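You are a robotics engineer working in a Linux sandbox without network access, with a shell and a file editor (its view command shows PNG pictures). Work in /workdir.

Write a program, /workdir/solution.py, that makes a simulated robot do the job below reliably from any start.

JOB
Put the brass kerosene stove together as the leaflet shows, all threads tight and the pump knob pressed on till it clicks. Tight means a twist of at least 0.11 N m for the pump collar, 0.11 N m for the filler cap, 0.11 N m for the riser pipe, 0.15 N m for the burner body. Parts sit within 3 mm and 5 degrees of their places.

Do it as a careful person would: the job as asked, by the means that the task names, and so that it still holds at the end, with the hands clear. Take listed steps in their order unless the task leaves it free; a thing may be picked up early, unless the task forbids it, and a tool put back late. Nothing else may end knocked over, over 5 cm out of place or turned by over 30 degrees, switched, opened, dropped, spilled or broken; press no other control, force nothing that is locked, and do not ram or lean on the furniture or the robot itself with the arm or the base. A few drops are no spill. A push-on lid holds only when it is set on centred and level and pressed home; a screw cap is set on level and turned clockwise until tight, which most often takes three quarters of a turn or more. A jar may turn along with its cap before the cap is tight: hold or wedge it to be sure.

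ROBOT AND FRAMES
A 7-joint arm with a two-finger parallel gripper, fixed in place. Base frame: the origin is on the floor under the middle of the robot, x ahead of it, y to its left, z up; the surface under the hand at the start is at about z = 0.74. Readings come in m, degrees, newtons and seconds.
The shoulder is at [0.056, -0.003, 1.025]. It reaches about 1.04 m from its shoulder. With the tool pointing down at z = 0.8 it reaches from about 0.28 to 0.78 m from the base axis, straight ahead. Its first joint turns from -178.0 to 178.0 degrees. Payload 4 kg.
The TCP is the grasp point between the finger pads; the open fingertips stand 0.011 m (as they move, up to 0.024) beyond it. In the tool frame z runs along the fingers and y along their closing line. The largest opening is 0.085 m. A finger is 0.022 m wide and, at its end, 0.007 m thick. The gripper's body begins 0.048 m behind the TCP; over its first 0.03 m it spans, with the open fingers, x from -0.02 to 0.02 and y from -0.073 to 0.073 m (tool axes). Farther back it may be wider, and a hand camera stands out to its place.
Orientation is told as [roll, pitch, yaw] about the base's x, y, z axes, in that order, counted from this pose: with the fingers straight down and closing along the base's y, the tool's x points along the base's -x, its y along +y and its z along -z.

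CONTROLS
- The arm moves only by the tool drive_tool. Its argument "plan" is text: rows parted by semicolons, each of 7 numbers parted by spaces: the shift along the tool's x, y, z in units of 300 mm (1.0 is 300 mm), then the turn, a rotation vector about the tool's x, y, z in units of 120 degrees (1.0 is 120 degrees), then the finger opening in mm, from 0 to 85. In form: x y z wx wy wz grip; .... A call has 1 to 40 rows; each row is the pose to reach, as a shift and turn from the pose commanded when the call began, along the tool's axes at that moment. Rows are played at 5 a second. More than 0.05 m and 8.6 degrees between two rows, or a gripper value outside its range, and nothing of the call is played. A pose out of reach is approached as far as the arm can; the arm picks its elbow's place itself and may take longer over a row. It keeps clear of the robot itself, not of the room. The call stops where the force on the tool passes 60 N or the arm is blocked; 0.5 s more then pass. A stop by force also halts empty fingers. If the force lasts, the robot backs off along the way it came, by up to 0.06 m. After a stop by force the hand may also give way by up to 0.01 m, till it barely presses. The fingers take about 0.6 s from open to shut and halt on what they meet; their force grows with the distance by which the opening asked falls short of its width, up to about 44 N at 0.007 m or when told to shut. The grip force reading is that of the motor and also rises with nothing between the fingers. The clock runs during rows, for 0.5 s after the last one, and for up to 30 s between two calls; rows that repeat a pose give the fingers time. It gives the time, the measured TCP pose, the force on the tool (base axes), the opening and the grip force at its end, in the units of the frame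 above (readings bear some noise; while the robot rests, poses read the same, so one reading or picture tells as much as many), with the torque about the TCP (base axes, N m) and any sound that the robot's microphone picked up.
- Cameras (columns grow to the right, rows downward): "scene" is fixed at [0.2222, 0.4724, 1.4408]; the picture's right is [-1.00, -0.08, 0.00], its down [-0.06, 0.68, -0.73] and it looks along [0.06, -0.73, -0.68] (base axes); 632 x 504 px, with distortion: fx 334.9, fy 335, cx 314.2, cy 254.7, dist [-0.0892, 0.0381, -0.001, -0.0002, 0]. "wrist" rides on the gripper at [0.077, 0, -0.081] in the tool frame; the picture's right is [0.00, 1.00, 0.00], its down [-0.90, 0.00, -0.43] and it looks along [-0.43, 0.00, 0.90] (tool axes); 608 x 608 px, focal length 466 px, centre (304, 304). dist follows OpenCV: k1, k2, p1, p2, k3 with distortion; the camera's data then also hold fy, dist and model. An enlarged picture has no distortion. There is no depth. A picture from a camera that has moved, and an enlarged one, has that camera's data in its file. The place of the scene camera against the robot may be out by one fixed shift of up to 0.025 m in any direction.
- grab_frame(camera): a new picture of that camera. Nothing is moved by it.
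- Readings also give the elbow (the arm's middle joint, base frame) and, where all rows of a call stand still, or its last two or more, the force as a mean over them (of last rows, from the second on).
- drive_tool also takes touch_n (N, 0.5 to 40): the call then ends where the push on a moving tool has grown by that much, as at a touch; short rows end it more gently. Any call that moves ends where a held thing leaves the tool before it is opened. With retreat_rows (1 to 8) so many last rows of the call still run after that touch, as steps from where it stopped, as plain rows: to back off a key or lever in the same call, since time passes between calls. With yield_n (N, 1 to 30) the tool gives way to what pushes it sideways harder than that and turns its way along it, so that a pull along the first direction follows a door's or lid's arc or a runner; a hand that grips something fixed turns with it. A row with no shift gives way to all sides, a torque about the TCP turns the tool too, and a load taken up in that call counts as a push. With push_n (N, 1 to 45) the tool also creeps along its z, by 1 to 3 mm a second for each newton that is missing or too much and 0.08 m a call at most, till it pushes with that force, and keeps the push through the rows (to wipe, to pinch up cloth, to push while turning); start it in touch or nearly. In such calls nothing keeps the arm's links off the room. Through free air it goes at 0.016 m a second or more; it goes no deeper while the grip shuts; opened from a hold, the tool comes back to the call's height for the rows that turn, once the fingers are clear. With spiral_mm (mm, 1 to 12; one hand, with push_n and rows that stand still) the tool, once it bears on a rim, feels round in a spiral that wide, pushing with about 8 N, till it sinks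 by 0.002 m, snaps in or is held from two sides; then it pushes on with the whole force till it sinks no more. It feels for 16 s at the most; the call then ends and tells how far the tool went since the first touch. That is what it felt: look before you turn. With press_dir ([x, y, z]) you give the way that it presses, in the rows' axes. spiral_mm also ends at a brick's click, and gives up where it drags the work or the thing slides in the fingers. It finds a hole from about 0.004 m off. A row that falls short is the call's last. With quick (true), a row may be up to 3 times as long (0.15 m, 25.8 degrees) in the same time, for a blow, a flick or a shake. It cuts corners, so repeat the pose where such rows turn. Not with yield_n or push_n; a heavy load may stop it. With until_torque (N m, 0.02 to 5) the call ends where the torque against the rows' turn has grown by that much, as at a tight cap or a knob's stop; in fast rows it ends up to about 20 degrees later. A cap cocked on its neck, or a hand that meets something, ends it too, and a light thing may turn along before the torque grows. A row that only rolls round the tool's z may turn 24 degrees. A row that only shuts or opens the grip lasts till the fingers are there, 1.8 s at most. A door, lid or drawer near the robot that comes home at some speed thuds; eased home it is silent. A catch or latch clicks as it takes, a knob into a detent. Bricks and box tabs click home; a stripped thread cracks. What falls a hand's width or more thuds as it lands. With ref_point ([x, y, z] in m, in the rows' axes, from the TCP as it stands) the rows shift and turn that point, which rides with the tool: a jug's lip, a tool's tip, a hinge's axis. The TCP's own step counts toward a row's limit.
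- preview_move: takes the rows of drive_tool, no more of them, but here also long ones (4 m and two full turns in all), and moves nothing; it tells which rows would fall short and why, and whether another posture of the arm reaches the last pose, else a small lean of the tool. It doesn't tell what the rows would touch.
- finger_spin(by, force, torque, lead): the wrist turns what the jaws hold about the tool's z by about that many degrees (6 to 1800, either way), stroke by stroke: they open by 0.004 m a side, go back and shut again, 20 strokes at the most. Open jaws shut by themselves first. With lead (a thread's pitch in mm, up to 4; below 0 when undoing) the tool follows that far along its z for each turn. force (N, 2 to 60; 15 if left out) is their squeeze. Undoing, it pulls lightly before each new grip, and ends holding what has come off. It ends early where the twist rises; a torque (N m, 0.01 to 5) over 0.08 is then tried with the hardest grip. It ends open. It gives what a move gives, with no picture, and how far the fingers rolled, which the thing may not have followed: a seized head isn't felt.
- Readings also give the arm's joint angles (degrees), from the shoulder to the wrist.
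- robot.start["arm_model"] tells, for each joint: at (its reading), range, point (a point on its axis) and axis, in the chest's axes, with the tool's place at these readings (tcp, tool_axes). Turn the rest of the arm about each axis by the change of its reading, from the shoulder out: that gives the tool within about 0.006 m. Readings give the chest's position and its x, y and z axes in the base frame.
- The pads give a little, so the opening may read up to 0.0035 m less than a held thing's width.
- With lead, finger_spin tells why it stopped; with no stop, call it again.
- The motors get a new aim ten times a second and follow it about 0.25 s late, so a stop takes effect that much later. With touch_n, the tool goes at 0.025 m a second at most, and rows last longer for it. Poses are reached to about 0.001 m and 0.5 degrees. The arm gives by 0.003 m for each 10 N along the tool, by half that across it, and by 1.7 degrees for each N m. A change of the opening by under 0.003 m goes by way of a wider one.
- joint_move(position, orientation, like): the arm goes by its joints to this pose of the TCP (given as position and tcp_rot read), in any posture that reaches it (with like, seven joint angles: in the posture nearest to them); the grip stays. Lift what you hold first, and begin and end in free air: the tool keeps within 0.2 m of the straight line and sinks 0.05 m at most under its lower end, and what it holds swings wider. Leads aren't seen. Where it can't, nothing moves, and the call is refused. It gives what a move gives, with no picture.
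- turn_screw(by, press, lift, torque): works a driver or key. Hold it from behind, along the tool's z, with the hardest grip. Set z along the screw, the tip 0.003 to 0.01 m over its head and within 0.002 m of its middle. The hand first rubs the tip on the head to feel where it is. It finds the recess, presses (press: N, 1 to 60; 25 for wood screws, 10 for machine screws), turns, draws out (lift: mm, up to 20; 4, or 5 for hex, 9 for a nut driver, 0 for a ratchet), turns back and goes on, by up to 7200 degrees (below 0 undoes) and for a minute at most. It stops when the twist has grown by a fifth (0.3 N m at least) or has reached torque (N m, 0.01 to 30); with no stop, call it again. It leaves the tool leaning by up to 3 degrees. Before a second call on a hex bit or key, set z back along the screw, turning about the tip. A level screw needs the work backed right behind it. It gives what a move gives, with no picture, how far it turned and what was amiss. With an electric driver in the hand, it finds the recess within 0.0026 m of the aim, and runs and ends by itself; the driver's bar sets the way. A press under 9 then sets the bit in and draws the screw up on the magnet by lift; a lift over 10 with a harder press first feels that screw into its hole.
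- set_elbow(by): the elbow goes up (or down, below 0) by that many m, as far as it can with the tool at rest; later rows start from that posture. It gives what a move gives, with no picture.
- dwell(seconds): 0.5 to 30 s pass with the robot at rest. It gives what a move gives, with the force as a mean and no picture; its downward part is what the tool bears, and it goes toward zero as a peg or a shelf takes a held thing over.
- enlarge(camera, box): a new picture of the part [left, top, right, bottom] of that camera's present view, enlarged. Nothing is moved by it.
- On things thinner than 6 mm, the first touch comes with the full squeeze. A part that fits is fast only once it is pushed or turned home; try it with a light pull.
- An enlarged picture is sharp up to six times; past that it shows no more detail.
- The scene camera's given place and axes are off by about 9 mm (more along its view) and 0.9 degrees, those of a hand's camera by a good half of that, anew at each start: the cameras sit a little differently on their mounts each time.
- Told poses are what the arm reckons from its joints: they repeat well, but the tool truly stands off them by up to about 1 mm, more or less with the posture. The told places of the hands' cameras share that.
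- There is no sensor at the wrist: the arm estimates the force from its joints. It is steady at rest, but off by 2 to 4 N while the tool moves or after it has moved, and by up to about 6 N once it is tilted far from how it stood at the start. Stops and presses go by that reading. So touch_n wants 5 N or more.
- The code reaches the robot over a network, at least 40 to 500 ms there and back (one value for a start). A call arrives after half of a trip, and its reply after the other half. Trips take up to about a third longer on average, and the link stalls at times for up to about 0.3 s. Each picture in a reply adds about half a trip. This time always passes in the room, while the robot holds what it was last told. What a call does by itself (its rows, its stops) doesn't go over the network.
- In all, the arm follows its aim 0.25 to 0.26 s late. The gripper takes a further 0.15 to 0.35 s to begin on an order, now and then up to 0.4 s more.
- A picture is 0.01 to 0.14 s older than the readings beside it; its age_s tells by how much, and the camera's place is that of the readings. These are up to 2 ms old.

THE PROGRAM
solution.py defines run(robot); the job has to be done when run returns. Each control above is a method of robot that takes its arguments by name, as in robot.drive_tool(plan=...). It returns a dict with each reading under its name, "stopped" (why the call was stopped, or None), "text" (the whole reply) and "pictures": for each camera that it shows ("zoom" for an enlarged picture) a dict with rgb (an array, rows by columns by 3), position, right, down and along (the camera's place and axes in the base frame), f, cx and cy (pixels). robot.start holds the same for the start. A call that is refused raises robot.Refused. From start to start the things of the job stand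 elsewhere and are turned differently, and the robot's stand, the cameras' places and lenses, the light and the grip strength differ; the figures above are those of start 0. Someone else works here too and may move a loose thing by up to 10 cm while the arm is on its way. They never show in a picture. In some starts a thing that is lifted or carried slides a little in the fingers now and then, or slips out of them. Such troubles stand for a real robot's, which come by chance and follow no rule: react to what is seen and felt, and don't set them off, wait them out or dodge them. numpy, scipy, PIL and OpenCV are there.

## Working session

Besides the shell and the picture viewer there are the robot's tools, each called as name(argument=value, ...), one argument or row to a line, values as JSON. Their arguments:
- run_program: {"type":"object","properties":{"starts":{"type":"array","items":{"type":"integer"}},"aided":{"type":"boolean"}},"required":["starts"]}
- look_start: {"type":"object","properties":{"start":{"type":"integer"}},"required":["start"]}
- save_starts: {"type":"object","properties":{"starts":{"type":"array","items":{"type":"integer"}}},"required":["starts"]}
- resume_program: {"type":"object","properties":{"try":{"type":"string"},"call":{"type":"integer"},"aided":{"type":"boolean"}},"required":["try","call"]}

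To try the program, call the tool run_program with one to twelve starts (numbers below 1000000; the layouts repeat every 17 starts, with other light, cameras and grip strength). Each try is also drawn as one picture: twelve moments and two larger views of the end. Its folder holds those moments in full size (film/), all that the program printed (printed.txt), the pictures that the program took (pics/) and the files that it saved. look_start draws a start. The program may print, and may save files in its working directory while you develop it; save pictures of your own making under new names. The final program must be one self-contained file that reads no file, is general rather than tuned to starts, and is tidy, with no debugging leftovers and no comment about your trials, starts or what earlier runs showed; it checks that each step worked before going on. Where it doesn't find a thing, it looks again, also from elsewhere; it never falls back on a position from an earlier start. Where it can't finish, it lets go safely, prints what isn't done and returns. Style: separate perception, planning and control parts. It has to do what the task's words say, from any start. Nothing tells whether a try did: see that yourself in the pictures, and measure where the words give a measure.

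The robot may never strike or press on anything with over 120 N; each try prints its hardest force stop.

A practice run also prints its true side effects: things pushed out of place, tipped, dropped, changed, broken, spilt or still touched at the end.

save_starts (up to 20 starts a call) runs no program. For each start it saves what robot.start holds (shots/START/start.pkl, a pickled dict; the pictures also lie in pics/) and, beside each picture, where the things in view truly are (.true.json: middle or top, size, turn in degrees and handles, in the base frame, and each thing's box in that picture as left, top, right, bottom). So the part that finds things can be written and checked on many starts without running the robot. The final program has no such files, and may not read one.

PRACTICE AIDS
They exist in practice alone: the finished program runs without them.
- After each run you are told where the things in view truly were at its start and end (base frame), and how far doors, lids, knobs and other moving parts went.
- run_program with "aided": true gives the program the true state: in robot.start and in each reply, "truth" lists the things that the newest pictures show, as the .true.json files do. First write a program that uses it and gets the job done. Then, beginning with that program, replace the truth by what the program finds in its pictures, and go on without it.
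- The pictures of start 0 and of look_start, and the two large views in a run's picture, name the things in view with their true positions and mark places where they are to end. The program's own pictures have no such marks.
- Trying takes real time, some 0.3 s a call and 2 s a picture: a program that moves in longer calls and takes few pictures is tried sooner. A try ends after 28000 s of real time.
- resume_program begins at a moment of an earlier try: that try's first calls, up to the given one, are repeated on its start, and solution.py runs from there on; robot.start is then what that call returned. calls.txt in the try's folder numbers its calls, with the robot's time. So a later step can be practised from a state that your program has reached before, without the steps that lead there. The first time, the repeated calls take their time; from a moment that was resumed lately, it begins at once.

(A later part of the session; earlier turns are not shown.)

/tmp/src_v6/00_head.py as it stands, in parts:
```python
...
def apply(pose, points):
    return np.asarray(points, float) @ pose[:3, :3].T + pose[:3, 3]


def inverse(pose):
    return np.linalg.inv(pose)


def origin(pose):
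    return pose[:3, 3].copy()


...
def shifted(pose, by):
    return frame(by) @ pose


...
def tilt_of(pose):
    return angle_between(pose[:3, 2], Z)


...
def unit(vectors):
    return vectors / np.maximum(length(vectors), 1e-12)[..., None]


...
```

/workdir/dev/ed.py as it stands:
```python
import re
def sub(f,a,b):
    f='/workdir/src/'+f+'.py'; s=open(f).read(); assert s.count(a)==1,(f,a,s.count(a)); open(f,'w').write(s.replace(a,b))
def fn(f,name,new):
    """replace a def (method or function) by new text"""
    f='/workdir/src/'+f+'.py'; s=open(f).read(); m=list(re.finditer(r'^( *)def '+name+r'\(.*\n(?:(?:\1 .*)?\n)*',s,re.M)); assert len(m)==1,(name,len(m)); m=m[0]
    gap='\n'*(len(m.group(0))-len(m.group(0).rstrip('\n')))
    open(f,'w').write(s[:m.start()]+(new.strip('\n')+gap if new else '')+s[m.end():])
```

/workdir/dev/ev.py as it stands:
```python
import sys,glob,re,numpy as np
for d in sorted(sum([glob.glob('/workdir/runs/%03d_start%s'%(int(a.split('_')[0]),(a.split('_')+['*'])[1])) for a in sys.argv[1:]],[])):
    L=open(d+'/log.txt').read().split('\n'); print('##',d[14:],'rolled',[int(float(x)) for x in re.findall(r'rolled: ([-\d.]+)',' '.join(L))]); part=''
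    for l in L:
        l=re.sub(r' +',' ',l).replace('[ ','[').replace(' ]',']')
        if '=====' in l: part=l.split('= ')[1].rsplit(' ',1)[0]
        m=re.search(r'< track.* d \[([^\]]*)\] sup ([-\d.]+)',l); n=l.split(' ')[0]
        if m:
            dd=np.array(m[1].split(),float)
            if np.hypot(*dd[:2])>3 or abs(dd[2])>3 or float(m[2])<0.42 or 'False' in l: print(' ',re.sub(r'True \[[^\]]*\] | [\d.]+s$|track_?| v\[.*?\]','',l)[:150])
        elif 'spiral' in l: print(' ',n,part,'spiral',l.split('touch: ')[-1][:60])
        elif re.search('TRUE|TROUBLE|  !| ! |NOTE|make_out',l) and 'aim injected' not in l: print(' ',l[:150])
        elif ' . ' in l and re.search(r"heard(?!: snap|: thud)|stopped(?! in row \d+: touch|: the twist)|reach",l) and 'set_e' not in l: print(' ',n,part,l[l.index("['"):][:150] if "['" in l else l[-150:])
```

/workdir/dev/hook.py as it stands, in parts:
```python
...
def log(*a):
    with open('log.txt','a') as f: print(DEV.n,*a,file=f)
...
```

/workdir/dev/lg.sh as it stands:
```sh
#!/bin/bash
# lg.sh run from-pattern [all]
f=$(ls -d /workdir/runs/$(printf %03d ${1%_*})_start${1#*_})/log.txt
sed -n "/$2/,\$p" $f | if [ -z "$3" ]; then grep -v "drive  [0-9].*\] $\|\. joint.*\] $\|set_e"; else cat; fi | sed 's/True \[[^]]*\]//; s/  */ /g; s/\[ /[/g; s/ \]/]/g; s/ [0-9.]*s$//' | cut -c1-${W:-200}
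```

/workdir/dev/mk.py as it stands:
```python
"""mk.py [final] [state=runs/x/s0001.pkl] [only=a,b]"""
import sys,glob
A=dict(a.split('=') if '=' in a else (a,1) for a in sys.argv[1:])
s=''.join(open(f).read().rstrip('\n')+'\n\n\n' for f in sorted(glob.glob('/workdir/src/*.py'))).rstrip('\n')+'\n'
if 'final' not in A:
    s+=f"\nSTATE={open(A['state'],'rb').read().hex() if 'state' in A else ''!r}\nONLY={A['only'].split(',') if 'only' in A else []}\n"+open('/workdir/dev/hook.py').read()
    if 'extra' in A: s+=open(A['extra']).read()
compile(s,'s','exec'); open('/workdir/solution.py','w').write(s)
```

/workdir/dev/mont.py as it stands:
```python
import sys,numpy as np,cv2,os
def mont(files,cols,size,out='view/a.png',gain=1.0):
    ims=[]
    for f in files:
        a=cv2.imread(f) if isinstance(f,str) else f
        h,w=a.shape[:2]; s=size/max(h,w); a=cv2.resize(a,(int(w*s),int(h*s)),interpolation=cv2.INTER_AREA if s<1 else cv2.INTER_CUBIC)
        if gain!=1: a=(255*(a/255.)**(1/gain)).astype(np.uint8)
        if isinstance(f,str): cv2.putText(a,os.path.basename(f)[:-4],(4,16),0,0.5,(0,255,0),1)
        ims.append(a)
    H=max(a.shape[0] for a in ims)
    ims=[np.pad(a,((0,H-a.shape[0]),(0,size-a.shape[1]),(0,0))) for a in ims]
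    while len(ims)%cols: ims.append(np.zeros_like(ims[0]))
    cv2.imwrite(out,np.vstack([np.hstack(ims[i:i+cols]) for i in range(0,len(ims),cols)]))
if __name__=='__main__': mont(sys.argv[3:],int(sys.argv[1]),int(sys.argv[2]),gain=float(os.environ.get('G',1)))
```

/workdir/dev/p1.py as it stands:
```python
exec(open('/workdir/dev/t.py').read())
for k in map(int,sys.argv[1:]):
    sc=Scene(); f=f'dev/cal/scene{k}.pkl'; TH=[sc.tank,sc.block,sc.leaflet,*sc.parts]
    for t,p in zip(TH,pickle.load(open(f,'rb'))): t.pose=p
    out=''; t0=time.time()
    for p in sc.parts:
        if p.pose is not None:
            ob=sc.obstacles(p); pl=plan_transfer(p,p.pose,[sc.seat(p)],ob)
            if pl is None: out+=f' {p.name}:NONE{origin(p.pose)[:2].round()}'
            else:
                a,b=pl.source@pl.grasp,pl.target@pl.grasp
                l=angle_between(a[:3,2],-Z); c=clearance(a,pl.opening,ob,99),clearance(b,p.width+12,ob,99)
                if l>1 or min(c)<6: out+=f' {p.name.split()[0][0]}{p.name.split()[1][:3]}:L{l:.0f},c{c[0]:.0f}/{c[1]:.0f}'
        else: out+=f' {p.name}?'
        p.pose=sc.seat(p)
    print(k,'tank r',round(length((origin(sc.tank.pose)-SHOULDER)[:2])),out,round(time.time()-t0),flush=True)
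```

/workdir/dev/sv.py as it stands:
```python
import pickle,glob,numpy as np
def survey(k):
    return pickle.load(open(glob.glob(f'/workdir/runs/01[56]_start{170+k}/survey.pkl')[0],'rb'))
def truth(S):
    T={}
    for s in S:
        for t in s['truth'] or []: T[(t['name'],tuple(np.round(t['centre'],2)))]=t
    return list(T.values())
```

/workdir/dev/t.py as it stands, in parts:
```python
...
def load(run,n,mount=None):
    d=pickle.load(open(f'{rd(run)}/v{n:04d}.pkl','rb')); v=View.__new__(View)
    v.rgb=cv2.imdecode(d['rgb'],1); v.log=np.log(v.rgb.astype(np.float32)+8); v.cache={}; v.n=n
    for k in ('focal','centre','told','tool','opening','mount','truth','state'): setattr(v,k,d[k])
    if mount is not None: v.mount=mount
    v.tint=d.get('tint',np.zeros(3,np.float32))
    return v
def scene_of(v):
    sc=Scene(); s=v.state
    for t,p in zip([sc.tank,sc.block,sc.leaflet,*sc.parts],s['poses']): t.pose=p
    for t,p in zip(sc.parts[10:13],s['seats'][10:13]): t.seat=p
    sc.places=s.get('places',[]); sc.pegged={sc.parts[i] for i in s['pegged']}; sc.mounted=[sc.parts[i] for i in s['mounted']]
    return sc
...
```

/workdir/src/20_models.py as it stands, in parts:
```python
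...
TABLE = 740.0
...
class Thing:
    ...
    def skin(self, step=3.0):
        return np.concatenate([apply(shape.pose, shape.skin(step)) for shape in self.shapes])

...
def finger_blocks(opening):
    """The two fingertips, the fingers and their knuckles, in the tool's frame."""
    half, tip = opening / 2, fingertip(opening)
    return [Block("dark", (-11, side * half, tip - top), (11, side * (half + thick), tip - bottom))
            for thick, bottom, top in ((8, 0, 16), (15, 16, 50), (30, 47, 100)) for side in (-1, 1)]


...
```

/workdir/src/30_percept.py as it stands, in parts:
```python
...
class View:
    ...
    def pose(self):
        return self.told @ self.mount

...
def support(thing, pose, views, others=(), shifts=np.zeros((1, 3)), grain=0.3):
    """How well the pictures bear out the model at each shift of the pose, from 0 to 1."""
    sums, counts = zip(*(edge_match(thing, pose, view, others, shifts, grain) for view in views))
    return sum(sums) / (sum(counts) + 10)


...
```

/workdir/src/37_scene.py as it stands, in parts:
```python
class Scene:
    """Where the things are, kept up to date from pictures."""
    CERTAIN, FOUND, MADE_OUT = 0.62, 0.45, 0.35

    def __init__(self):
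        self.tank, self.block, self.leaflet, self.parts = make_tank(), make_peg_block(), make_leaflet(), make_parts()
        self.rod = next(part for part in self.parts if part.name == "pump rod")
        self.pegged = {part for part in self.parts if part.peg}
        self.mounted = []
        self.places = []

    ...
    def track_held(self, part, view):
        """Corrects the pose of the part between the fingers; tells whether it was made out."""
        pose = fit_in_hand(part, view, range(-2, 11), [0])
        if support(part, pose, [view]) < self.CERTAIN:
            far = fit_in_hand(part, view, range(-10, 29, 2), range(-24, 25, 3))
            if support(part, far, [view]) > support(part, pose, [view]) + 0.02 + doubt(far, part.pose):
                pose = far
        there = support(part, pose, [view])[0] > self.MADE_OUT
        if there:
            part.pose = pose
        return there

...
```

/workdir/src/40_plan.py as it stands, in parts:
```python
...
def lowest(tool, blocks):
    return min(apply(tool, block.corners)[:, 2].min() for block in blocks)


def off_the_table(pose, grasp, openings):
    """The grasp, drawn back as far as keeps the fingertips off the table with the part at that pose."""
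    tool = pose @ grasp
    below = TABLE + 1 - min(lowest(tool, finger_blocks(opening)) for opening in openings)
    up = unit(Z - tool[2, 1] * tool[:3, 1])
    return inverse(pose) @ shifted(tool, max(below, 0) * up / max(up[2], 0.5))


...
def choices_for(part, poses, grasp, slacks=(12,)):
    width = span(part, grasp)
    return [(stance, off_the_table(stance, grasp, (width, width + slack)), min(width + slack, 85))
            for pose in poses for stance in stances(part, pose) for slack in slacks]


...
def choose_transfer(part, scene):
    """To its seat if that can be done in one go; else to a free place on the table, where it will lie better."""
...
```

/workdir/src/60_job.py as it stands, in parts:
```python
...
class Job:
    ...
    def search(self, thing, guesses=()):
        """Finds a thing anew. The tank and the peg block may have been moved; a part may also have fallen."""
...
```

run_program(
  starts=[201,202,203,204,205,206],
)

```text
start 201: the program ran to its end; ended at 909 s after 315 calls; force stops 0; side effects: none; picture: runs/034_start201/film.png
truly, at the start (base frame, m): stove tank middle [0.496, 0.223, 0.803], turned 141.0 degrees; pump rod middle [0.406, 0.446, 0.79], turned -57.0 degrees; spirit cup middle [0.731, 0.271, 0.747], turned -152.0 degrees; burner thimble middle [0.652, -0.046, 0.748], turned 124.0 degrees; flame cap middle [0.363, 0.303, 0.752], turned 91.0 degrees; wind shield middle [0.285, 0.391, 0.765], turned -144.0 degrees; stove leg middle [0.381, 0.483, 0.835], turned -57.0 degrees; stove leg middle [0.357, 0.521, 0.835], turned -57.0 degrees; stove leg middle [0.332, 0.559, 0.835], turned -57.0 degrees; pan ring middle [0.871, 0.119, 0.75], turned 160.0 degrees; filler cap middle [0.794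, -0.048, 0.75], turned -119.0 degrees; riser pipe middle [0.43, 0.408, 0.809], turned -57.0 degrees; pump collar middle [0.623, 0.294, 0.748], turned 172.0 degrees; burner body middle [0.698, -0.091, 0.761], turned -58.0 degrees; pump knob middle [0.531, 0.049, 0.753], turned 0.0 degrees; peg block middle [0.381, 0.483, 0.764], turned 123.0 degrees
truly, at the end (base frame, m): stove tank middle [0.496, 0.223, 0.803], turned 141.0 degrees; spirit cup middle [0.489, 0.214, 0.867], turned -113.0 degrees; flame cap middle [0.489, 0.214, 0.908], turned 71.0 degrees; wind shield middle [0.489, 0.215, 0.895], turned -174.0 degrees; stove leg middle [0.548, 0.287, 0.851], turned -89.0 degrees; stove leg middle [0.396, 0.228, 0.851], turned -88.0 degrees; stove leg middle [0.523, 0.126, 0.851], turned -108.0 degrees; pan ring middle [0.494, 0.221, 0.937], turned 141.0 degrees; filler cap middle [0.546, 0.205, 0.826], turned -94.0 degrees; riser pipe middle [0.489, 0.214, 0.844], turned -89.0 degrees; pump collar middle [0.468, 0.268, 0.863], turned 176.0 degrees; burner body middle [0.489, 0.214, 0.885], turned -50.0 degrees; pump knob middle [0.468, 0.269, 0.9], turned 80.0 degrees; leaflet middle [0.662, 0.554, 0.873], turned -46.0 degrees; peg block middle [0.381, 0.483, 0.764], turned 123.0 degrees
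The stove is put together.

start 202: the program ran to its end; ended at 971 s after 319 calls; force stops 0; side effects: none; picture: runs/034_start202/film.png
truly, at the start (base frame, m): stove tank middle [0.457, 0.2, 0.803], turned 25.0 degrees; pump rod middle [0.369, 0.429, 0.79], turned -47.0 degrees; spirit cup middle [0.517, 0.391, 0.747], turned -172.0 degrees; burner thimble middle [0.64, 0.03, 0.748], turned 49.0 degrees; flame cap middle [0.424, 0.51, 0.752], turned 107.0 degrees; wind shield middle [0.242, 0.288, 0.765], turned -43.0 degrees; stove leg middle [0.338, 0.462, 0.835], turned -47.0 degrees; stove leg middle [0.307, 0.495, 0.835], turned -47.0 degrees; stove leg middle [0.276, 0.528, 0.835], turned -47.0 degrees; pan ring middle [0.828, 0.121, 0.75], turned -111.0 degrees; filler cap middle [0.705, -0.123, 0.75], turned -83.0 degrees; riser pipe middle [0.4, 0.397, 0.809], turned -47.0 degrees; pump collar middle [0.553, 0.0, 0.748], turned 25.0 degrees; burner body middle [0.562, -0.072, 0.761], turned 138.0 degrees; pump knob middle [0.78, -0.07, 0.753], turned -100.0 degrees
truly, at the end (base frame, m): stove tank middle [0.457, 0.2, 0.803], turned 25.0 degrees; spirit cup middle [0.452, 0.21, 0.867], turned 173.0 degrees; flame cap middle [0.453, 0.21, 0.908], turned 82.0 degrees; wind shield middle [0.452, 0.21, 0.895], turned -77.0 degrees; stove leg middle [0.492, 0.125, 0.851], turned -85.0 degrees; stove leg middle [0.505, 0.287, 0.851], turned -84.0 degrees; stove leg middle [0.359, 0.218, 0.851], turned -74.0 degrees; pan ring middle [0.442, 0.211, 0.937], turned -94.0 degrees; filler cap middle [0.419, 0.162, 0.826], turned -43.0 degrees; riser pipe middle [0.452, 0.21, 0.844], turned -93.0 degrees; pump collar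 middle [0.51, 0.205, 0.863], turned 52.0 degrees; burner body middle [0.452, 0.21, 0.885], turned 148.0 degrees; pump knob middle [0.511, 0.206, 0.9], turned -65.0 degrees; peg block middle [0.338, 0.462, 0.764], turned 133.0 degrees
The stove is put together.

start 203: the program ran to its end; ended at 981 s after 326 calls; force stops 0; side effects: none; picture: runs/034_start203/film.png
truly, at the start (base frame, m): stove tank middle [0.503, 0.215, 0.803], turned -138.0 degrees; pump rod middle [0.413, 0.4, 0.79], turned -26.0 degrees; spirit cup middle [0.618, 0.021, 0.747], turned 91.0 degrees; burner thimble middle [0.662, -0.134, 0.748], turned -140.0 degrees; flame cap middle [0.363, 0.15, 0.752], turned -135.0 degrees; wind shield middle [0.31, 0.266, 0.765], turned 136.0 degrees; stove leg middle [0.372, 0.42, 0.835], turned -26.0 degrees; stove leg middle [0.332, 0.44, 0.835], turned -26.0 degrees; stove leg middle [0.292, 0.46, 0.835], turned -26.0 degrees; pan ring middle [0.878, 0.111, 0.75], turned 123.0 degrees; filler cap middle [0.429, 0.071, 0.75], turned 100.0 degrees; riser pipe middle [0.453, 0.38, 0.809], turned -26.0 degrees; pump collar middle [0.631, 0.151, 0.748], turned 36.0 degrees; burner body middle [0.519, -0.034, 0.761], turned -86.0 degrees; pump knob middle [0.678, 0.256, 0.753], turned 74.0 degrees
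truly, at the end (base frame, m): stove tank middle [0.503, 0.215, 0.803], turned -139.0 degrees; spirit cup middle [0.51, 0.207, 0.867], turned 114.0 degrees; flame cap middle [0.51, 0.207, 0.908], turned -114.0 degrees; wind shield middle [0.51, 0.207, 0.895], turned 101.0 degrees; stove leg middle [0.448, 0.277, 0.851], turned -48.0 degrees; stove leg middle [0.48, 0.117, 0.851], turned -68.0 degrees; stove leg middle [0.602, 0.225, 0.851], turned -63.0 degrees; pan ring middle [0.521, 0.209, 0.937], turned 101.0 degrees; filler cap middle [0.529, 0.261, 0.826], turned 124.0 degrees; riser pipe middle [0.51, 0.206, 0.844], turned -36.0 degrees; pump collar middle [0.454, 0.195, 0.863], turned 75.0 degrees; burner body middle [0.51, 0.206, 0.885], turned -85.0 degrees; pump knob middle [0.453, 0.195, 0.9], turned 85.0 degrees; peg block middle [0.372, 0.42, 0.764], turned 154.0 degrees; leaflet middle [0.72, 0.454, 0.873], turned -40.0 degrees
The stove is put together.

start 204: the program ran to its end; ended at 1119 s after 364 calls; force stops 0; side effects: none; picture: runs/034_start204/film.png
truly, at the start (base frame, m): stove tank middle [0.318, -0.063, 0.803], turned 176.0 degrees; pump rod middle [0.429, 0.131, 0.79], turned -89.0 degrees; spirit cup middle [0.375, -0.29, 0.747], turned 86.0 degrees; burner thimble middle [0.28, -0.415, 0.748], turned -143.0 degrees; flame cap middle [0.527, 0.177, 0.752], turned 168.0 degrees; wind shield middle [0.285, 0.165, 0.765], turned -163.0 degrees; stove leg middle [0.428, 0.176, 0.835], turned -89.0 degrees; stove leg middle [0.427, 0.221, 0.835], turned -89.0 degrees; stove leg middle [0.426, 0.266, 0.835], turned -89.0 degrees; pan ring middle [0.611, -0.411, 0.75], turned 50.0 degrees; filler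 cap middle [0.306, -0.208, 0.75], turned 53.0 degrees; riser pipe middle [0.429, 0.086, 0.809], turned -89.0 degrees; pump collar middle [0.393, -0.212, 0.748], turned 27.0 degrees; burner body middle [0.547, -0.168, 0.761], turned -3.0 degrees; pump knob middle [0.421, -0.457, 0.753], turned 16.0 degrees; peg block middle [0.428, 0.176, 0.764], turned 91.0 degrees
truly, at the end (base frame, m): stove tank middle [0.318, -0.063, 0.803], turned 177.0 degrees; pump rod middle [0.268, -0.043, 0.853], turned -154.0 degrees; spirit cup middle [0.318, -0.075, 0.867], turned 112.0 degrees; flame cap middle [0.318, -0.075, 0.908], turned 134.0 degrees; wind shield middle [0.318, -0.075, 0.895], turned 156.0 degrees; stove leg middle [0.323, 0.019, 0.851], turned -113.0 degrees; stove leg middle [0.233, -0.117, 0.851], turned -154.0 degrees; stove leg middle [0.395, -0.126, 0.851], turned -154.0 degrees; pan ring middle [0.326, -0.08, 0.937], turned 57.0 degrees; filler cap middle [0.369, -0.049, 0.826], turned 102.0 degrees; pump collar middle [0.269, -0.043, 0.863], turned 44.0 degrees; burner body middle [0.317, -0.075, 0.885], turned -27.0 degrees; pump knob middle [0.268, -0.043, 0.9], turned 53.0 degrees; peg block middle [0.428, 0.176, 0.764], turned 91.0 degrees
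Trouble with the wind shield: it slipped from the fingers.
The stove is put together.

start 205: the program ran to its end; ended at 1327 s after 476 calls; force stops 0; side effects: none; picture: runs/034_start205/film.png
truly, at the start (base frame, m): stove tank middle [0.505, 0.186, 0.803], turned -49.0 degrees; pump rod middle [0.422, 0.379, 0.79], turned -18.0 degrees; spirit cup middle [0.698, 0.139, 0.747], turned -117.0 degrees; burner thimble middle [0.677, 0.042, 0.748], turned 29.0 degrees; flame cap middle [0.364, 0.239, 0.752], turned 64.0 degrees; wind shield middle [0.205, 0.38, 0.765], turned 41.0 degrees; stove leg middle [0.38, 0.393, 0.835], turned -18.0 degrees; stove leg middle [0.337, 0.407, 0.835], turned -18.0 degrees; stove leg middle [0.294, 0.421, 0.835], turned -18.0 degrees; pan ring middle [0.909, 0.088, 0.75], turned 12.0 degrees; filler cap middle [0.543, -0.016, 0.75], turned 78.0 degrees; riser pipe middle [0.465, 0.366, 0.809], turned -18.0 degrees; pump collar middle [0.585, -0.077, 0.748], turned 69.0 degrees; burner body middle [0.721, -0.017, 0.761], turned -19.0 degrees; pump knob middle [0.373, 0.101, 0.753], turned -139.0 degrees
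truly, at the end (base frame, m): stove tank middle [0.504, 0.186, 0.803], turned -49.0 degrees; spirit cup middle [0.513, 0.194, 0.867], turned -74.0 degrees; flame cap middle [0.513, 0.193, 0.908], turned 46.0 degrees; wind shield middle [0.513, 0.195, 0.895], turned -11.0 degrees; stove leg middle [0.442, 0.132, 0.851], turned -39.0 degrees; stove leg middle [0.602, 0.163, 0.851], turned 116.0 degrees; stove leg middle [0.494, 0.286, 0.851], turned -48.0 degrees; pan ring middle [0.506, 0.187, 0.937], turned -49.0 degrees; filler cap middle [0.458, 0.212, 0.826], turned -114.0 degrees; riser pipe middle [0.513, 0.194, 0.844], turned -37.0 degrees; pump collar middle [0.524, 0.137, 0.863], turned 100.0 degrees; burner body middle [0.513, 0.194, 0.885], turned -19.0 degrees; pump knob middle [0.524, 0.136, 0.9], turned -88.0 degrees; peg block middle [0.38, 0.393, 0.764], turned 162.0 degrees; leaflet middle [0.677, 0.483, 0.873], turned -43.0 degrees
Trouble with the filler cap: it slipped from the fingers.
Trouble with the pump rod: it slipped from the fingers.
Trouble with the stove leg: it slipped from the fingers.
Trouble with the stove leg: the hand can't get at the stove leg.
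The stove is put together.

start 206: the program ran to its end; ended at 923 s after 318 calls; force stops 0; side effects: none; picture: runs/034_start206/film.png
truly, at the start (base frame, m): stove tank middle [0.564, 0.142, 0.803], turned 99.0 degrees; pump rod middle [0.443, 0.35, 0.79], turned -39.0 degrees; spirit cup middle [0.737, -0.129, 0.747], turned -131.0 degrees; burner thimble middle [0.72, -0.024, 0.748], turned -58.0 degrees; flame cap middle [0.34, 0.212, 0.752], turned 168.0 degrees; wind shield middle [0.415, 0.53, 0.765], turned -35.0 degrees; stove leg middle [0.408, 0.378, 0.835], turned -39.0 degrees; stove leg middle [0.373, 0.406, 0.835], turned -39.0 degrees; stove leg middle [0.338, 0.434, 0.835], turned -39.0 degrees; pan ring middle [0.882, 0.023, 0.75], turned -59.0 degrees; filler cap middle [0.664, -0.07, 0.75], turned 12.0 degrees; riser pipe middle [0.478, 0.321, 0.809], turned -39.0 degrees; pump collar middle [0.39, 0.26, 0.748], turned 92.0 degrees; burner body middle [0.799, 0.176, 0.761], turned -48.0 degrees; pump knob middle [0.794, -0.225, 0.753], turned 142.0 degrees; peg block middle [0.408, 0.378, 0.764], turned 141.0 degrees
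truly, at the end (base frame, m): stove tank middle [0.564, 0.142, 0.803], turned 99.0 degrees; spirit cup middle [0.553, 0.141, 0.867], turned -104.0 degrees; flame cap middle [0.553, 0.141, 0.908], turned 147.0 degrees; wind shield middle [0.553, 0.141, 0.895], turned -77.0 degrees; stove leg middle [0.645, 0.155, 0.851], turned -76.0 degrees; stove leg middle [0.493, 0.214, 0.851], turned -61.0 degrees; stove leg middle [0.518, 0.053, 0.851], turned -91.0 degrees; pan ring middle [0.549, 0.131, 0.937], turned -21.0 degrees; filler cap middle [0.589, 0.096, 0.826], turned 33.0 degrees; riser pipe middle [0.552, 0.141, 0.844], turned -38.0 degrees; pump collar middle [0.573, 0.195, 0.863], turned 71.0 degrees; burner body middle [0.552, 0.141, 0.885], turned -59.0 degrees; pump knob middle [0.573, 0.196, 0.9], turned -149.0 degrees; peg block middle [0.408, 0.378, 0.764], turned 141.0 degrees
The stove is put together.
```

```bash
cd /workdir; python3 dev/ev.py 34 2>&1 | cut -c1-220 | head -60
```

```text
## 034_start201 rolled [920, 143, 930, 143, 920, 143, 930, 144]
  3 ! the robot refused joint_move: it found no way there; nothing moved
  154 burner body spiral [-0.001, -0.0003, -0.0061]', 'stopped in row 5: it sank and 
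  216 wind shield spiral [-0.0008, 0.0018, -0.0035]', 'stopped in row 5: it sank and 
## 034_start202 rolled [940, 119, 930, 143, 930, 143, 930, 144]
  5 ! the robot refused joint_move: it found no way there; nothing moved
## 034_start203 rolled [920, 144, 920, 143, 940, 119, 920, 143]
  2 ! the robot refused joint_move: it found no way there; nothing moved
  208 wind shield spiral [-0.0023, 0.0008, -0.0032]', 'stopped in row 5: it sank and 
  291 <  pan ring False [867. 106.9 740.] d [0. 0. 0.] sup -0.00
  306 < make_out pan ring 0.81 [928. 41. 750.] [301, 303, 306]
## 034_start204 rolled [950, 119, 970, 95, 870, 203, 880, 203]
  213 wind shield ['stopped in row 2: the held thing left the tool']
  213 TROUBLE in aim it slipped from the fingers
  223 < make_out wind shield 0.00 [291. 155. 764.] [219, 221, 223]
  241 < make_out wind shield 0.74 [298. 149. 765.] [235, 238, 241]
## 034_start205 rolled [840, 219, 920, 144, 930, 143, 920, 144]
  1 ! the robot refused joint_move: it found no way there; nothing moved
  44 filler cap ['heard: thud', 'stopped in row 9: the held thing left the tool']
  44 TROUBLE in aim it slipped from the fingers
  62 < make_out filler cap 0.55 [581. 67. 750.] [58, 60, 62]
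  88 < make_out filler cap 0.66 [499. 3. 754.] [84, 86, 88]
  139 pump rod ['stopped in row 7: the held thing left the tool']
  139 TROUBLE in grasp it slipped from the fingers
  150 < make_out pump rod 0.58 [422. 379. 790.] [145, 147, 150]
  237 <  burner thimble False [678.5 41.4 740.] d [0. 0. 0.] sup -0.00
  251 < make_out burner thimble 0.77 [598. 84. 748.] [247, 249, 251]
  308 wind shield spiral [-0.0014, 0.0013, -0.0033]', 'stopped in row 5: it sank and 
  356 stove leg ['stopped in row 2: the held thing left the tool']
  356 TROUBLE in aim it slipped from the fingers
  366 < make_out stove leg 0.03 [337. 417. 842.] [362, 364, 366]
  382 < make_out stove leg 0.54 [423. 379. 793.] [378, 380, 382]
  387 TROUBLE in approach the hand can't get at the stove leg
  395 < make_out stove leg 0.56 [423. 379. 793.] [391, 393, 395]
  420 < make_out stove leg 0.49 [544. -18. 745.] [416, 418, 420]
## 034_start206 rolled [920, 171, 920, 144, 910, 144, 920, 144]
  3 ! the robot refused joint_move: it found no way there; nothing moved
  133 < held spirit cup d [-0.8 0.1 -0.] sup 0.39
```

View /workdir/runs/034_start205/film.png

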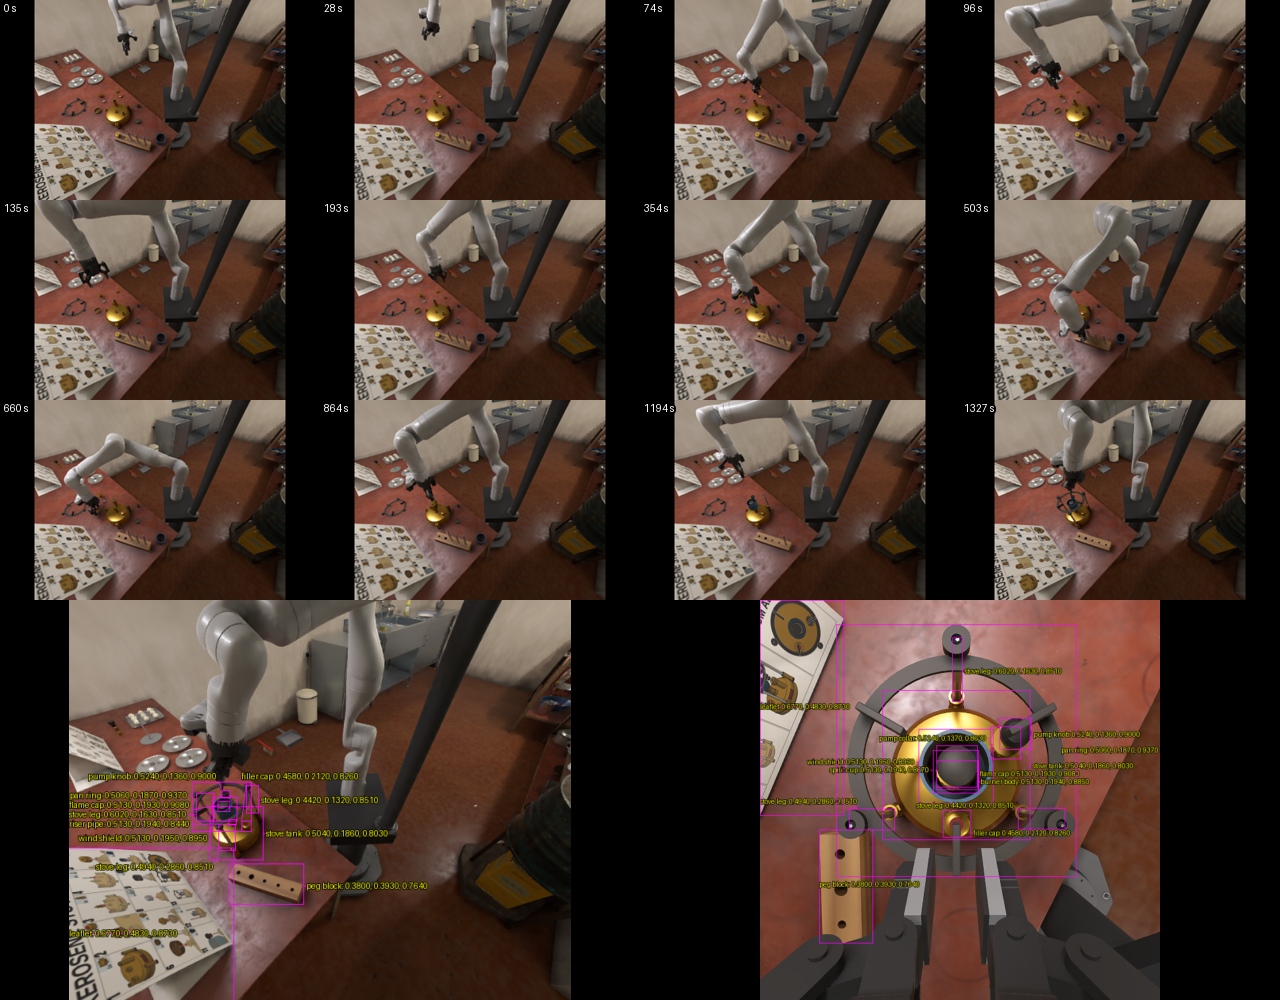

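```bash
cd /workdir && export OMP_NUM_THREADS=1 && cat dev/v.py dev/m1.py; S=400 C=4 timeout 100 python3 dev/v.py 34_206:133 34_204:219 34_204:221 34_204:223 34_205:378 34_205:380 34_205:384 34_205:386
```

```text
exec(open('/workdir/dev/t.py').read())
I=[]; size=int(os.environ.get('S',500))
for a in sys.argv[1:]:
    r,n=a.rstrip('r').split(':'); v=load(r,int(n)); sc=scene_of(v)
    I.append(draw(v,[] if a[-1]=='r' else [(t,t.pose) for t in sc.known()],sc.known(),spacing=9))
show(I,min(len(I),int(os.environ.get('C',3))),size)
exec(open('/workdir/dev/t.py').read())
I=[]
for a in sys.argv[1:]:
    run,n=a.split(':'); g,f,N,i=pickle.load(open(rd(run)+f'/m{int(n):04d}.pkl','rb')); V=[load(run,k) for k in N]; sc=scene_of(V[-1]); p=sc.parts[i]
    for v in V:
        print(a,len(visible_edges(p,f,v,sc.known(p))[0]),len(visible_edges(p,f,v)[0]))
        I.append(draw(v,[(p,f)],sc.known(p)))
show(I,3,400)Traceback (most recent call last):
  File "/workdir/dev/v.py", line 4, in <module>
    r,n=a.rstrip('r').split(':'); v=load(r,int(n)); sc=scene_of(v)
                                    ~~~~^^^^^^^^^^
  File "<string>", line 40, in load
FileNotFoundError: [Errno 2] No such file or directory: '/workdir/runs/034_start205/v0384.pkl'
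```

View /workdir/view/a.png

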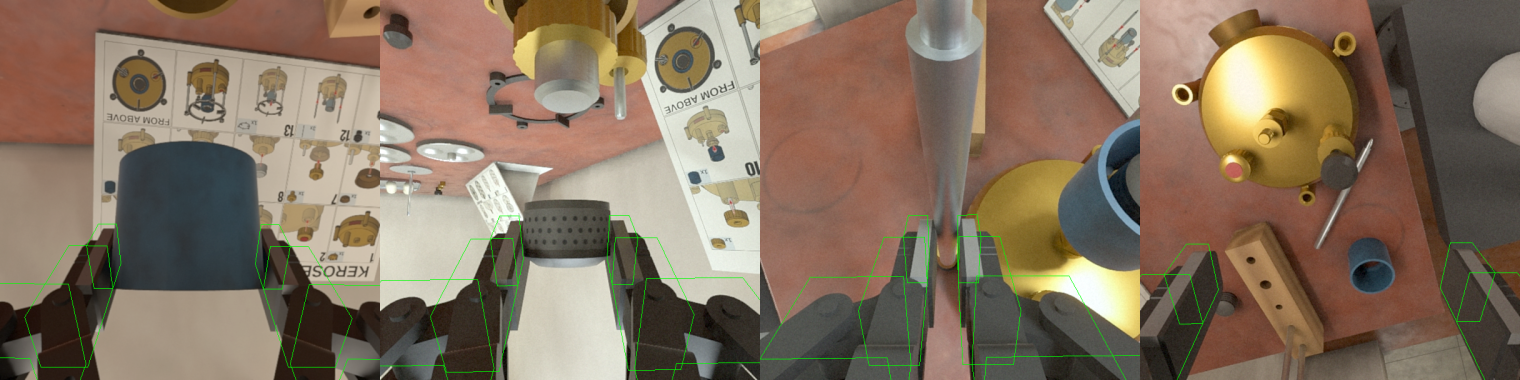

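```bash
cd /workdir && export OMP_NUM_THREADS=1; S=400 C=4 timeout 100 python3 dev/v.py 34_206:133 34_206:133r 34_204:219 34_204:221 34_204:223 34_205:378 34_205:380 34_205:395; W=150 dev/lg.sh 34_205 "^382 " | head -50 | grep -v "> "
```

```text
382 < make_out stove leg 0.54 [423. 379. 793.] [378, 380, 382]
387 < track tank d [0. -0.1 0.] sup 0.75 v[385, 387]
387 < track_seated wind shield d [0.6 0.4 0.] sup 0.84 v[385, 387]
387 < track_seated stove leg d [-0. -0. 0.] sup 0.48 v[385, 387]
387 TROUBLE in approach the hand can't get at the stove leg
395 < make_out stove leg 0.56 [423. 379. 793.] [391, 393, 395]
400 < track tank d [0. 0.1 0.] sup 0.76 v[398, 400]
400 < track_seated wind shield d [0. -0.2 0.] sup 0.85 v[398, 400]
400 < track_seated stove leg d [0. 0. 0.] sup 0.49 v[398, 400]
403 < track stove leg d [-0.1 -0.3 0.] sup 0.68 v[402, 403]
405 . drive {'touch_n': 10} 1186.2 [486.1 357.4 814.7] [-0.1 -1.9 161.6] F [0.2 0.6 -1.6] w 31.9 j [18. -44.] 
409 . drive {'touch_n': 15} 1203.2 [594. 26.2 799.9] [0. -2. -139.8] F [0.2 0.3 -0.4] w 9.7 j [11. 44.] 
410 . drive {'touch_n': 7} 1209.2 [595.6 25.9 766.3] [0. -2.4 -139.8] F [-0.5 1.5 1.2] w 9.7 j [10. 43.] ['stopped in row 26: touch']
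420 < make_out stove leg 0.49 [544. -18. 745.] [416, 418, 420]
423 < track stove leg d [-0.7 -0.4 0.] sup 0.80 v[422, 423]
425 . drive {'touch_n': 10} 1235.1 [539.9 -21.9 767.] [-0.3 -42.1 -139.7] F [2.2 0.7 -0.7] w 31.7 j [3. 26.] 
429 . drive {'touch_n': 15} 1248.6 [609.2 127.5 919.3] [0.2 47.9 -78.6] F [-1.4 0.2 -0.5] w 9.7 j [-32. 112.] 
431 < track_held stove leg d [-0.1 -0.9 1.5] sup 0.68 v[431]
431 < track tank d [-0.3 0. 0.] sup 0.71 v[430, 431]
433 . drive {'touch_n': 7} 1252.5 [607.2 141.6 886.5] [-0.5 47.9 -79.1] F [0.6 0.4 -2.1] w 9.7 j [-32. 113.] 
434 . drive {'touch_n': 7} 1260.0 [607.3 141.9 844.] [-0.4 48.3 -79.] F [1.9 1.1 -0.1] w 9.7 j [-30. 116.] ['stopped in row 34: touch']
```

View /workdir/view/a.png

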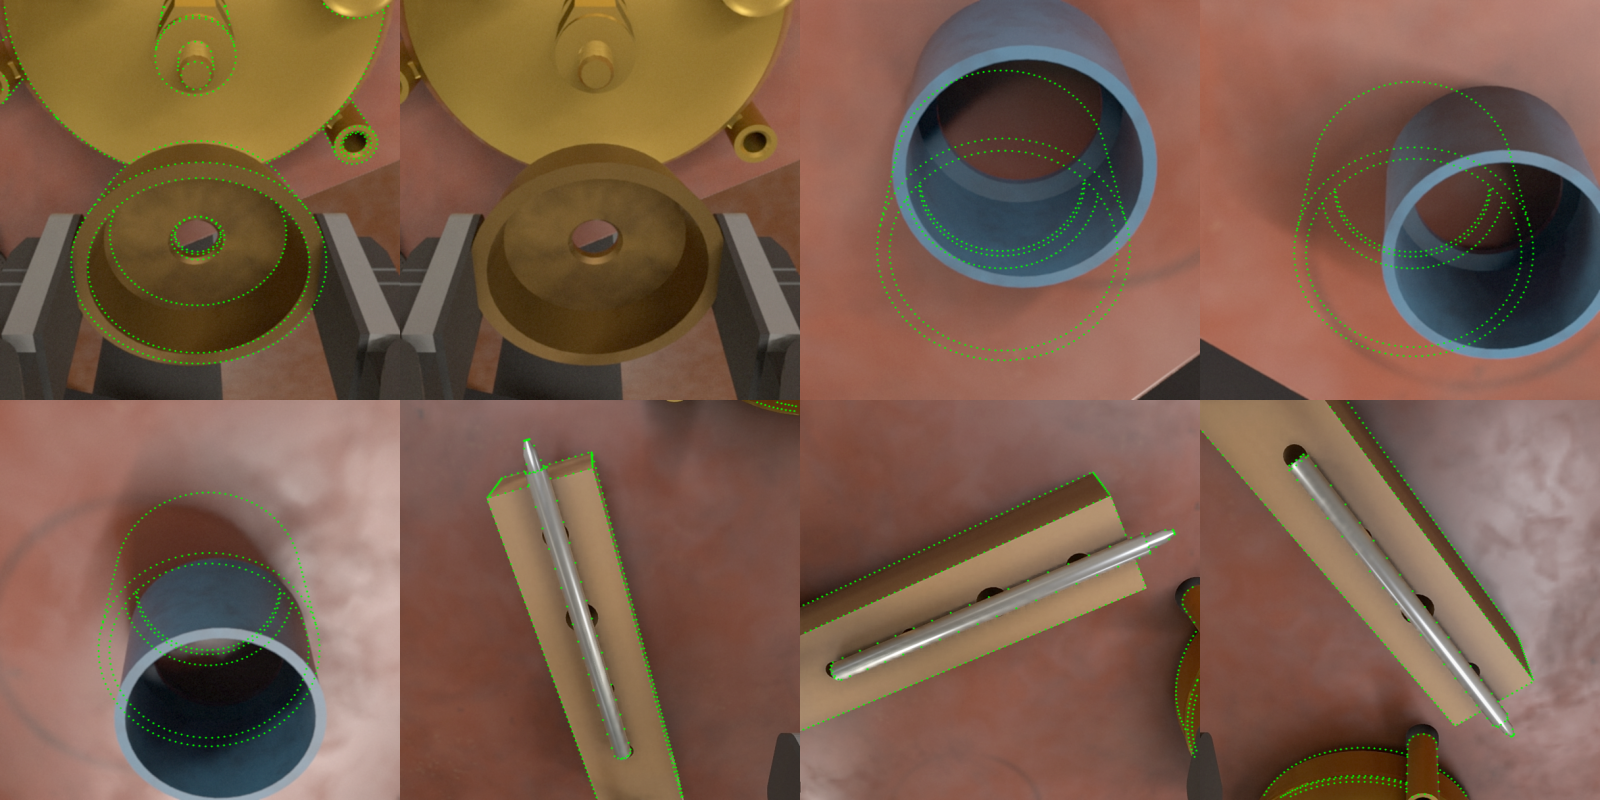

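```bash
cd /workdir && export OMP_NUM_THREADS=1; cat > dev/st.py <<'E'
import re,glob,collections,sys
R=collections.defaultdict(list)
for n in sys.argv[1:]:
  for f in glob.glob('/workdir/runs/%03d_start*/log.txt'%int(n)):
    for l in open(f):
        m=re.search(r'< (track\w*) ([a-z ]+?) (True|False) .*sup (-?[\d.]+)',l)
        if m and float(m[4])>0.15: R[m[1],m[2]].append((float(m[4]),m[3][0]))
for k in sorted(R): v=sorted(R[k]); print(*k,len(v),' '.join(f'{a:.2f}'+('F' if b=='F' else '') for a,b in v[:5]),'med',v[len(v)//2][0])
E
python3 dev/st.py 27 28 29 31 34
cat > /tmp/e3.py <<'E'
import sys; sys.path.append('/workdir/dev')
from ed import *
fn('40_plan','off_the_table','''
def off_the_ground(part, pose, grasp, openings):
    """The grasp, drawn back as far as keeps the fingertips off whatever the part rests on at that pose."""
    tool, ground = pose @ grasp, apply(pose, part.skin(20))[:, 2].min()
    limit = ground + 2.4 if ground > TABLE + 10 else TABLE + 1
    below = limit - min(lowest(tool, finger_blocks(opening)) for opening in openings)
    up = unit(Z - tool[2, 1] * tool[:3, 1])
    return inverse(pose) @ shifted(tool, max(below, 0) * up / max(up[2], 0.5))
''')
sub('40_plan',"off_the_table(stance, grasp,","off_the_ground(part, stance, grasp,")
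E
python3 /tmp/e3.py
cat > dev/p3.py <<'E'
exec(open('/workdir/dev/t.py').read())
for a in sys.argv[1:]:
    r,n,i=a.split(':'); sc=scene_of(load(r,int(n))); p=sc.parts[int(i)]; t0=time.time()
    pl=choose_transfer(p,sc)
    print(a,p.name,'tilt',round(tilt_of(p.pose)),pl and (round(pl.ease,2),origin(pl.source@pl.grasp),round(180-tilt_of(pl.source@pl.grasp)),origin(pl.grasp),'->',origin(pl.target),round(tilt_of(pl.target)),round(180-tilt_of(pl.target@pl.grasp))),round(time.time()-t0))
E
timeout 200 python3 dev/p3.py 34_205:387:11 34_205:400:11
```

```text
track burner body 23 0.59 0.59 0.68 0.68 0.69 med 0.72
track burner thimble 19 0.74 0.74 0.75 0.75 0.75 med 0.78
track filler cap 29 0.50 0.56 0.61 0.61 0.70 med 0.87
track flame cap 23 0.66 0.71 0.80 0.80 0.81 med 0.83
track pan ring 19 0.56 0.57 0.59 0.72 0.78 med 0.81
track peg block 105 0.72 0.74 0.75 0.75 0.77 med 0.86
track pump collar 22 0.73 0.77 0.81 0.82 0.82 med 0.84
track pump knob 23 0.36 0.72 0.77 0.77 0.78 med 0.82
track pump rod 1 0.76 med 0.76
track riser pipe 3 0.73 0.74 0.80 med 0.74
track spirit cup 46 0.73 0.73 0.73 0.74 0.74 med 0.79
track stove leg 14 0.47 0.48 0.50 0.51 0.53 med 0.66
track tank 282 0.47 0.54 0.56 0.57 0.58 med 0.75
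track wind shield 24 0.60 0.64 0.65 0.67 0.68 med 0.73
track_held burner body 20 0.47 0.47 0.48 0.48 0.49 med 0.55
track_held burner thimble 18 0.70 0.73 0.73 0.74 0.74 med 0.78
track_held filler cap 21 0.65 0.69 0.73 0.73 0.75 med 0.79
track_held flame cap 20 0.67 0.70 0.70 0.71 0.71 med 0.75
track_held pan ring 17 0.56 0.67 0.67 0.69 0.70 med 0.73
track_held pump collar 20 0.59 0.73 0.75 0.75 0.76 med 0.79
track_held pump knob 19 0.63 0.69 0.70 0.71 0.72 med 0.74
track_held pump rod 20 0.62 0.64 0.64 0.64 0.65 med 0.69
track_held riser pipe 21 0.55 0.55 0.55 0.60 0.60 med 0.65
track_held spirit cup 20 0.39 0.39 0.44 0.49 0.52 med 0.54
track_held stove leg 61 0.49 0.50 0.50 0.51 0.51 med 0.6
track_held wind shield 20 0.53 0.59 0.59 0.60 0.61 med 0.64
track_seated burner thimble 21 0.69 0.75 0.78 0.78 0.79 med 0.82
track_seated flame cap 24 0.73 0.74 0.75 0.77 0.82 med 0.85
track_seated pan ring 20 0.58 0.59 0.60 0.68 0.71 med 0.76
track_seated pump rod 61 0.42 0.43 0.44 0.45 0.46 med 0.55
track_seated spirit cup 23 0.66 0.66 0.66 0.68 0.68 med 0.71
track_seated stove leg 87 0.44 0.44 0.44 0.45 0.46 med 0.68
track_seated wind shield 34 0.50 0.60 0.66 0.66 0.67 med 0.78
34_205:387:11 stove leg tilt 90 (np.float64(0.08), array([465.84, 364.31, 816.24]), 34, array([ 23.13,   0.  , 134.62]), '->', array([602.51, 162.79, 762.  ]), 0, 56) 2
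34_205:400:11 stove leg tilt 90 (np.float64(0.08), array([466.09, 364.3 , 816.3 ]), 34, array([ 23.05,  -0.  , 134.63]), '->', array([602.59, 162.82, 762.  ]), 0, 56) 2
```

```bash
cd /workdir && export OMP_NUM_THREADS=1; grep -A8 "track pump knob True.*sup 0.36" runs/0{27,28,29,31,34}*/log.txt | cut -c1-220; cat > /tmp/e4.py <<'E'
import sys; sys.path.append('/workdir/dev')
from ed import *
sub('37_scene',"CERTAIN, FOUND, MADE_OUT = 0.62, 0.45, 0.35","CERTAIN, FOUND, MADE_OUT, GLIMPSED = 0.62, 0.45, 0.35, 0.28")
sub('37_scene',"there = support(part, pose, [view])[0] > self.MADE_OUT","there = support(part, pose, [view])[0] > self.GLIMPSED")
E
python3 /tmp/e4.py; (timeout 400 python3 dev/p1.py 0 1 2 3 4 5 6 7 8 > /tmp/b1 &  timeout 400 python3 dev/p1.py 10 11 12 13 14 15 16 > /tmp/b2; wait); diff <(cat /tmp/a1 /tmp/a2 | sed 's/ [0-9]*$//') <(cat /tmp/b1 /tmp/b2| sed 's/ [0-9]*$//'); python3 dev/mk.py
```

```text
runs/028_start23/log.txt:389  < track pump knob True [436.8 107.3 740. ] d [5.8 3.7 0. ] sup 0.36 v[388, 389] err [ 71.8 -19.7   0.5] tilt 0.0/0 0.2s
runs/028_start23/log.txt-389 > grasp pump knob
runs/028_start23/log.txt-390    . drive  1542.7 [436.4 107.2 808.1] [   0.1    0.2 -160.1] F [-0.6 -2.5  0. ] w 48.8 j [-5. -1.] 
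runs/028_start23/log.txt-391    . drive {'touch_n': 10} 1545.4 [436.5 107.8 773.7] [   0.1   -0.3 -159.6] F [-0.5  0.7  2. ] w 48.8 j [-4. -1.] 
runs/028_start23/log.txt-392    . drive  1546.8 [436.7 107.9 773.8] [   0.1   -0.2 -159.6] F [-0.8  0.4  1.7] w 48.8 j [-4. -1.] 
runs/028_start23/log.txt-393    . drive  1548.1 [437.1 106.7 773.9] [   0.1   -0.2 -159.6] F [-0.6 -0.1  0.9] w 48.8 j [-4. -1.] 
runs/028_start23/log.txt-394    . drive  1549.8 [436.9 107.1 774. ] [  -0.2   -0.2 -159.6] F [-0.2 -1.4 -1.2] w 23.6 j [-5. -1.] 
runs/028_start23/log.txt-395    . drive  1551.9 [437.2 107.6 823.8] [  -0.2   -0.2 -159.6] F [-1.8 -0.7 -3.2] w 23.6 j [-6.  0.] 
runs/028_start23/log.txt-395 > insert pump knob
```

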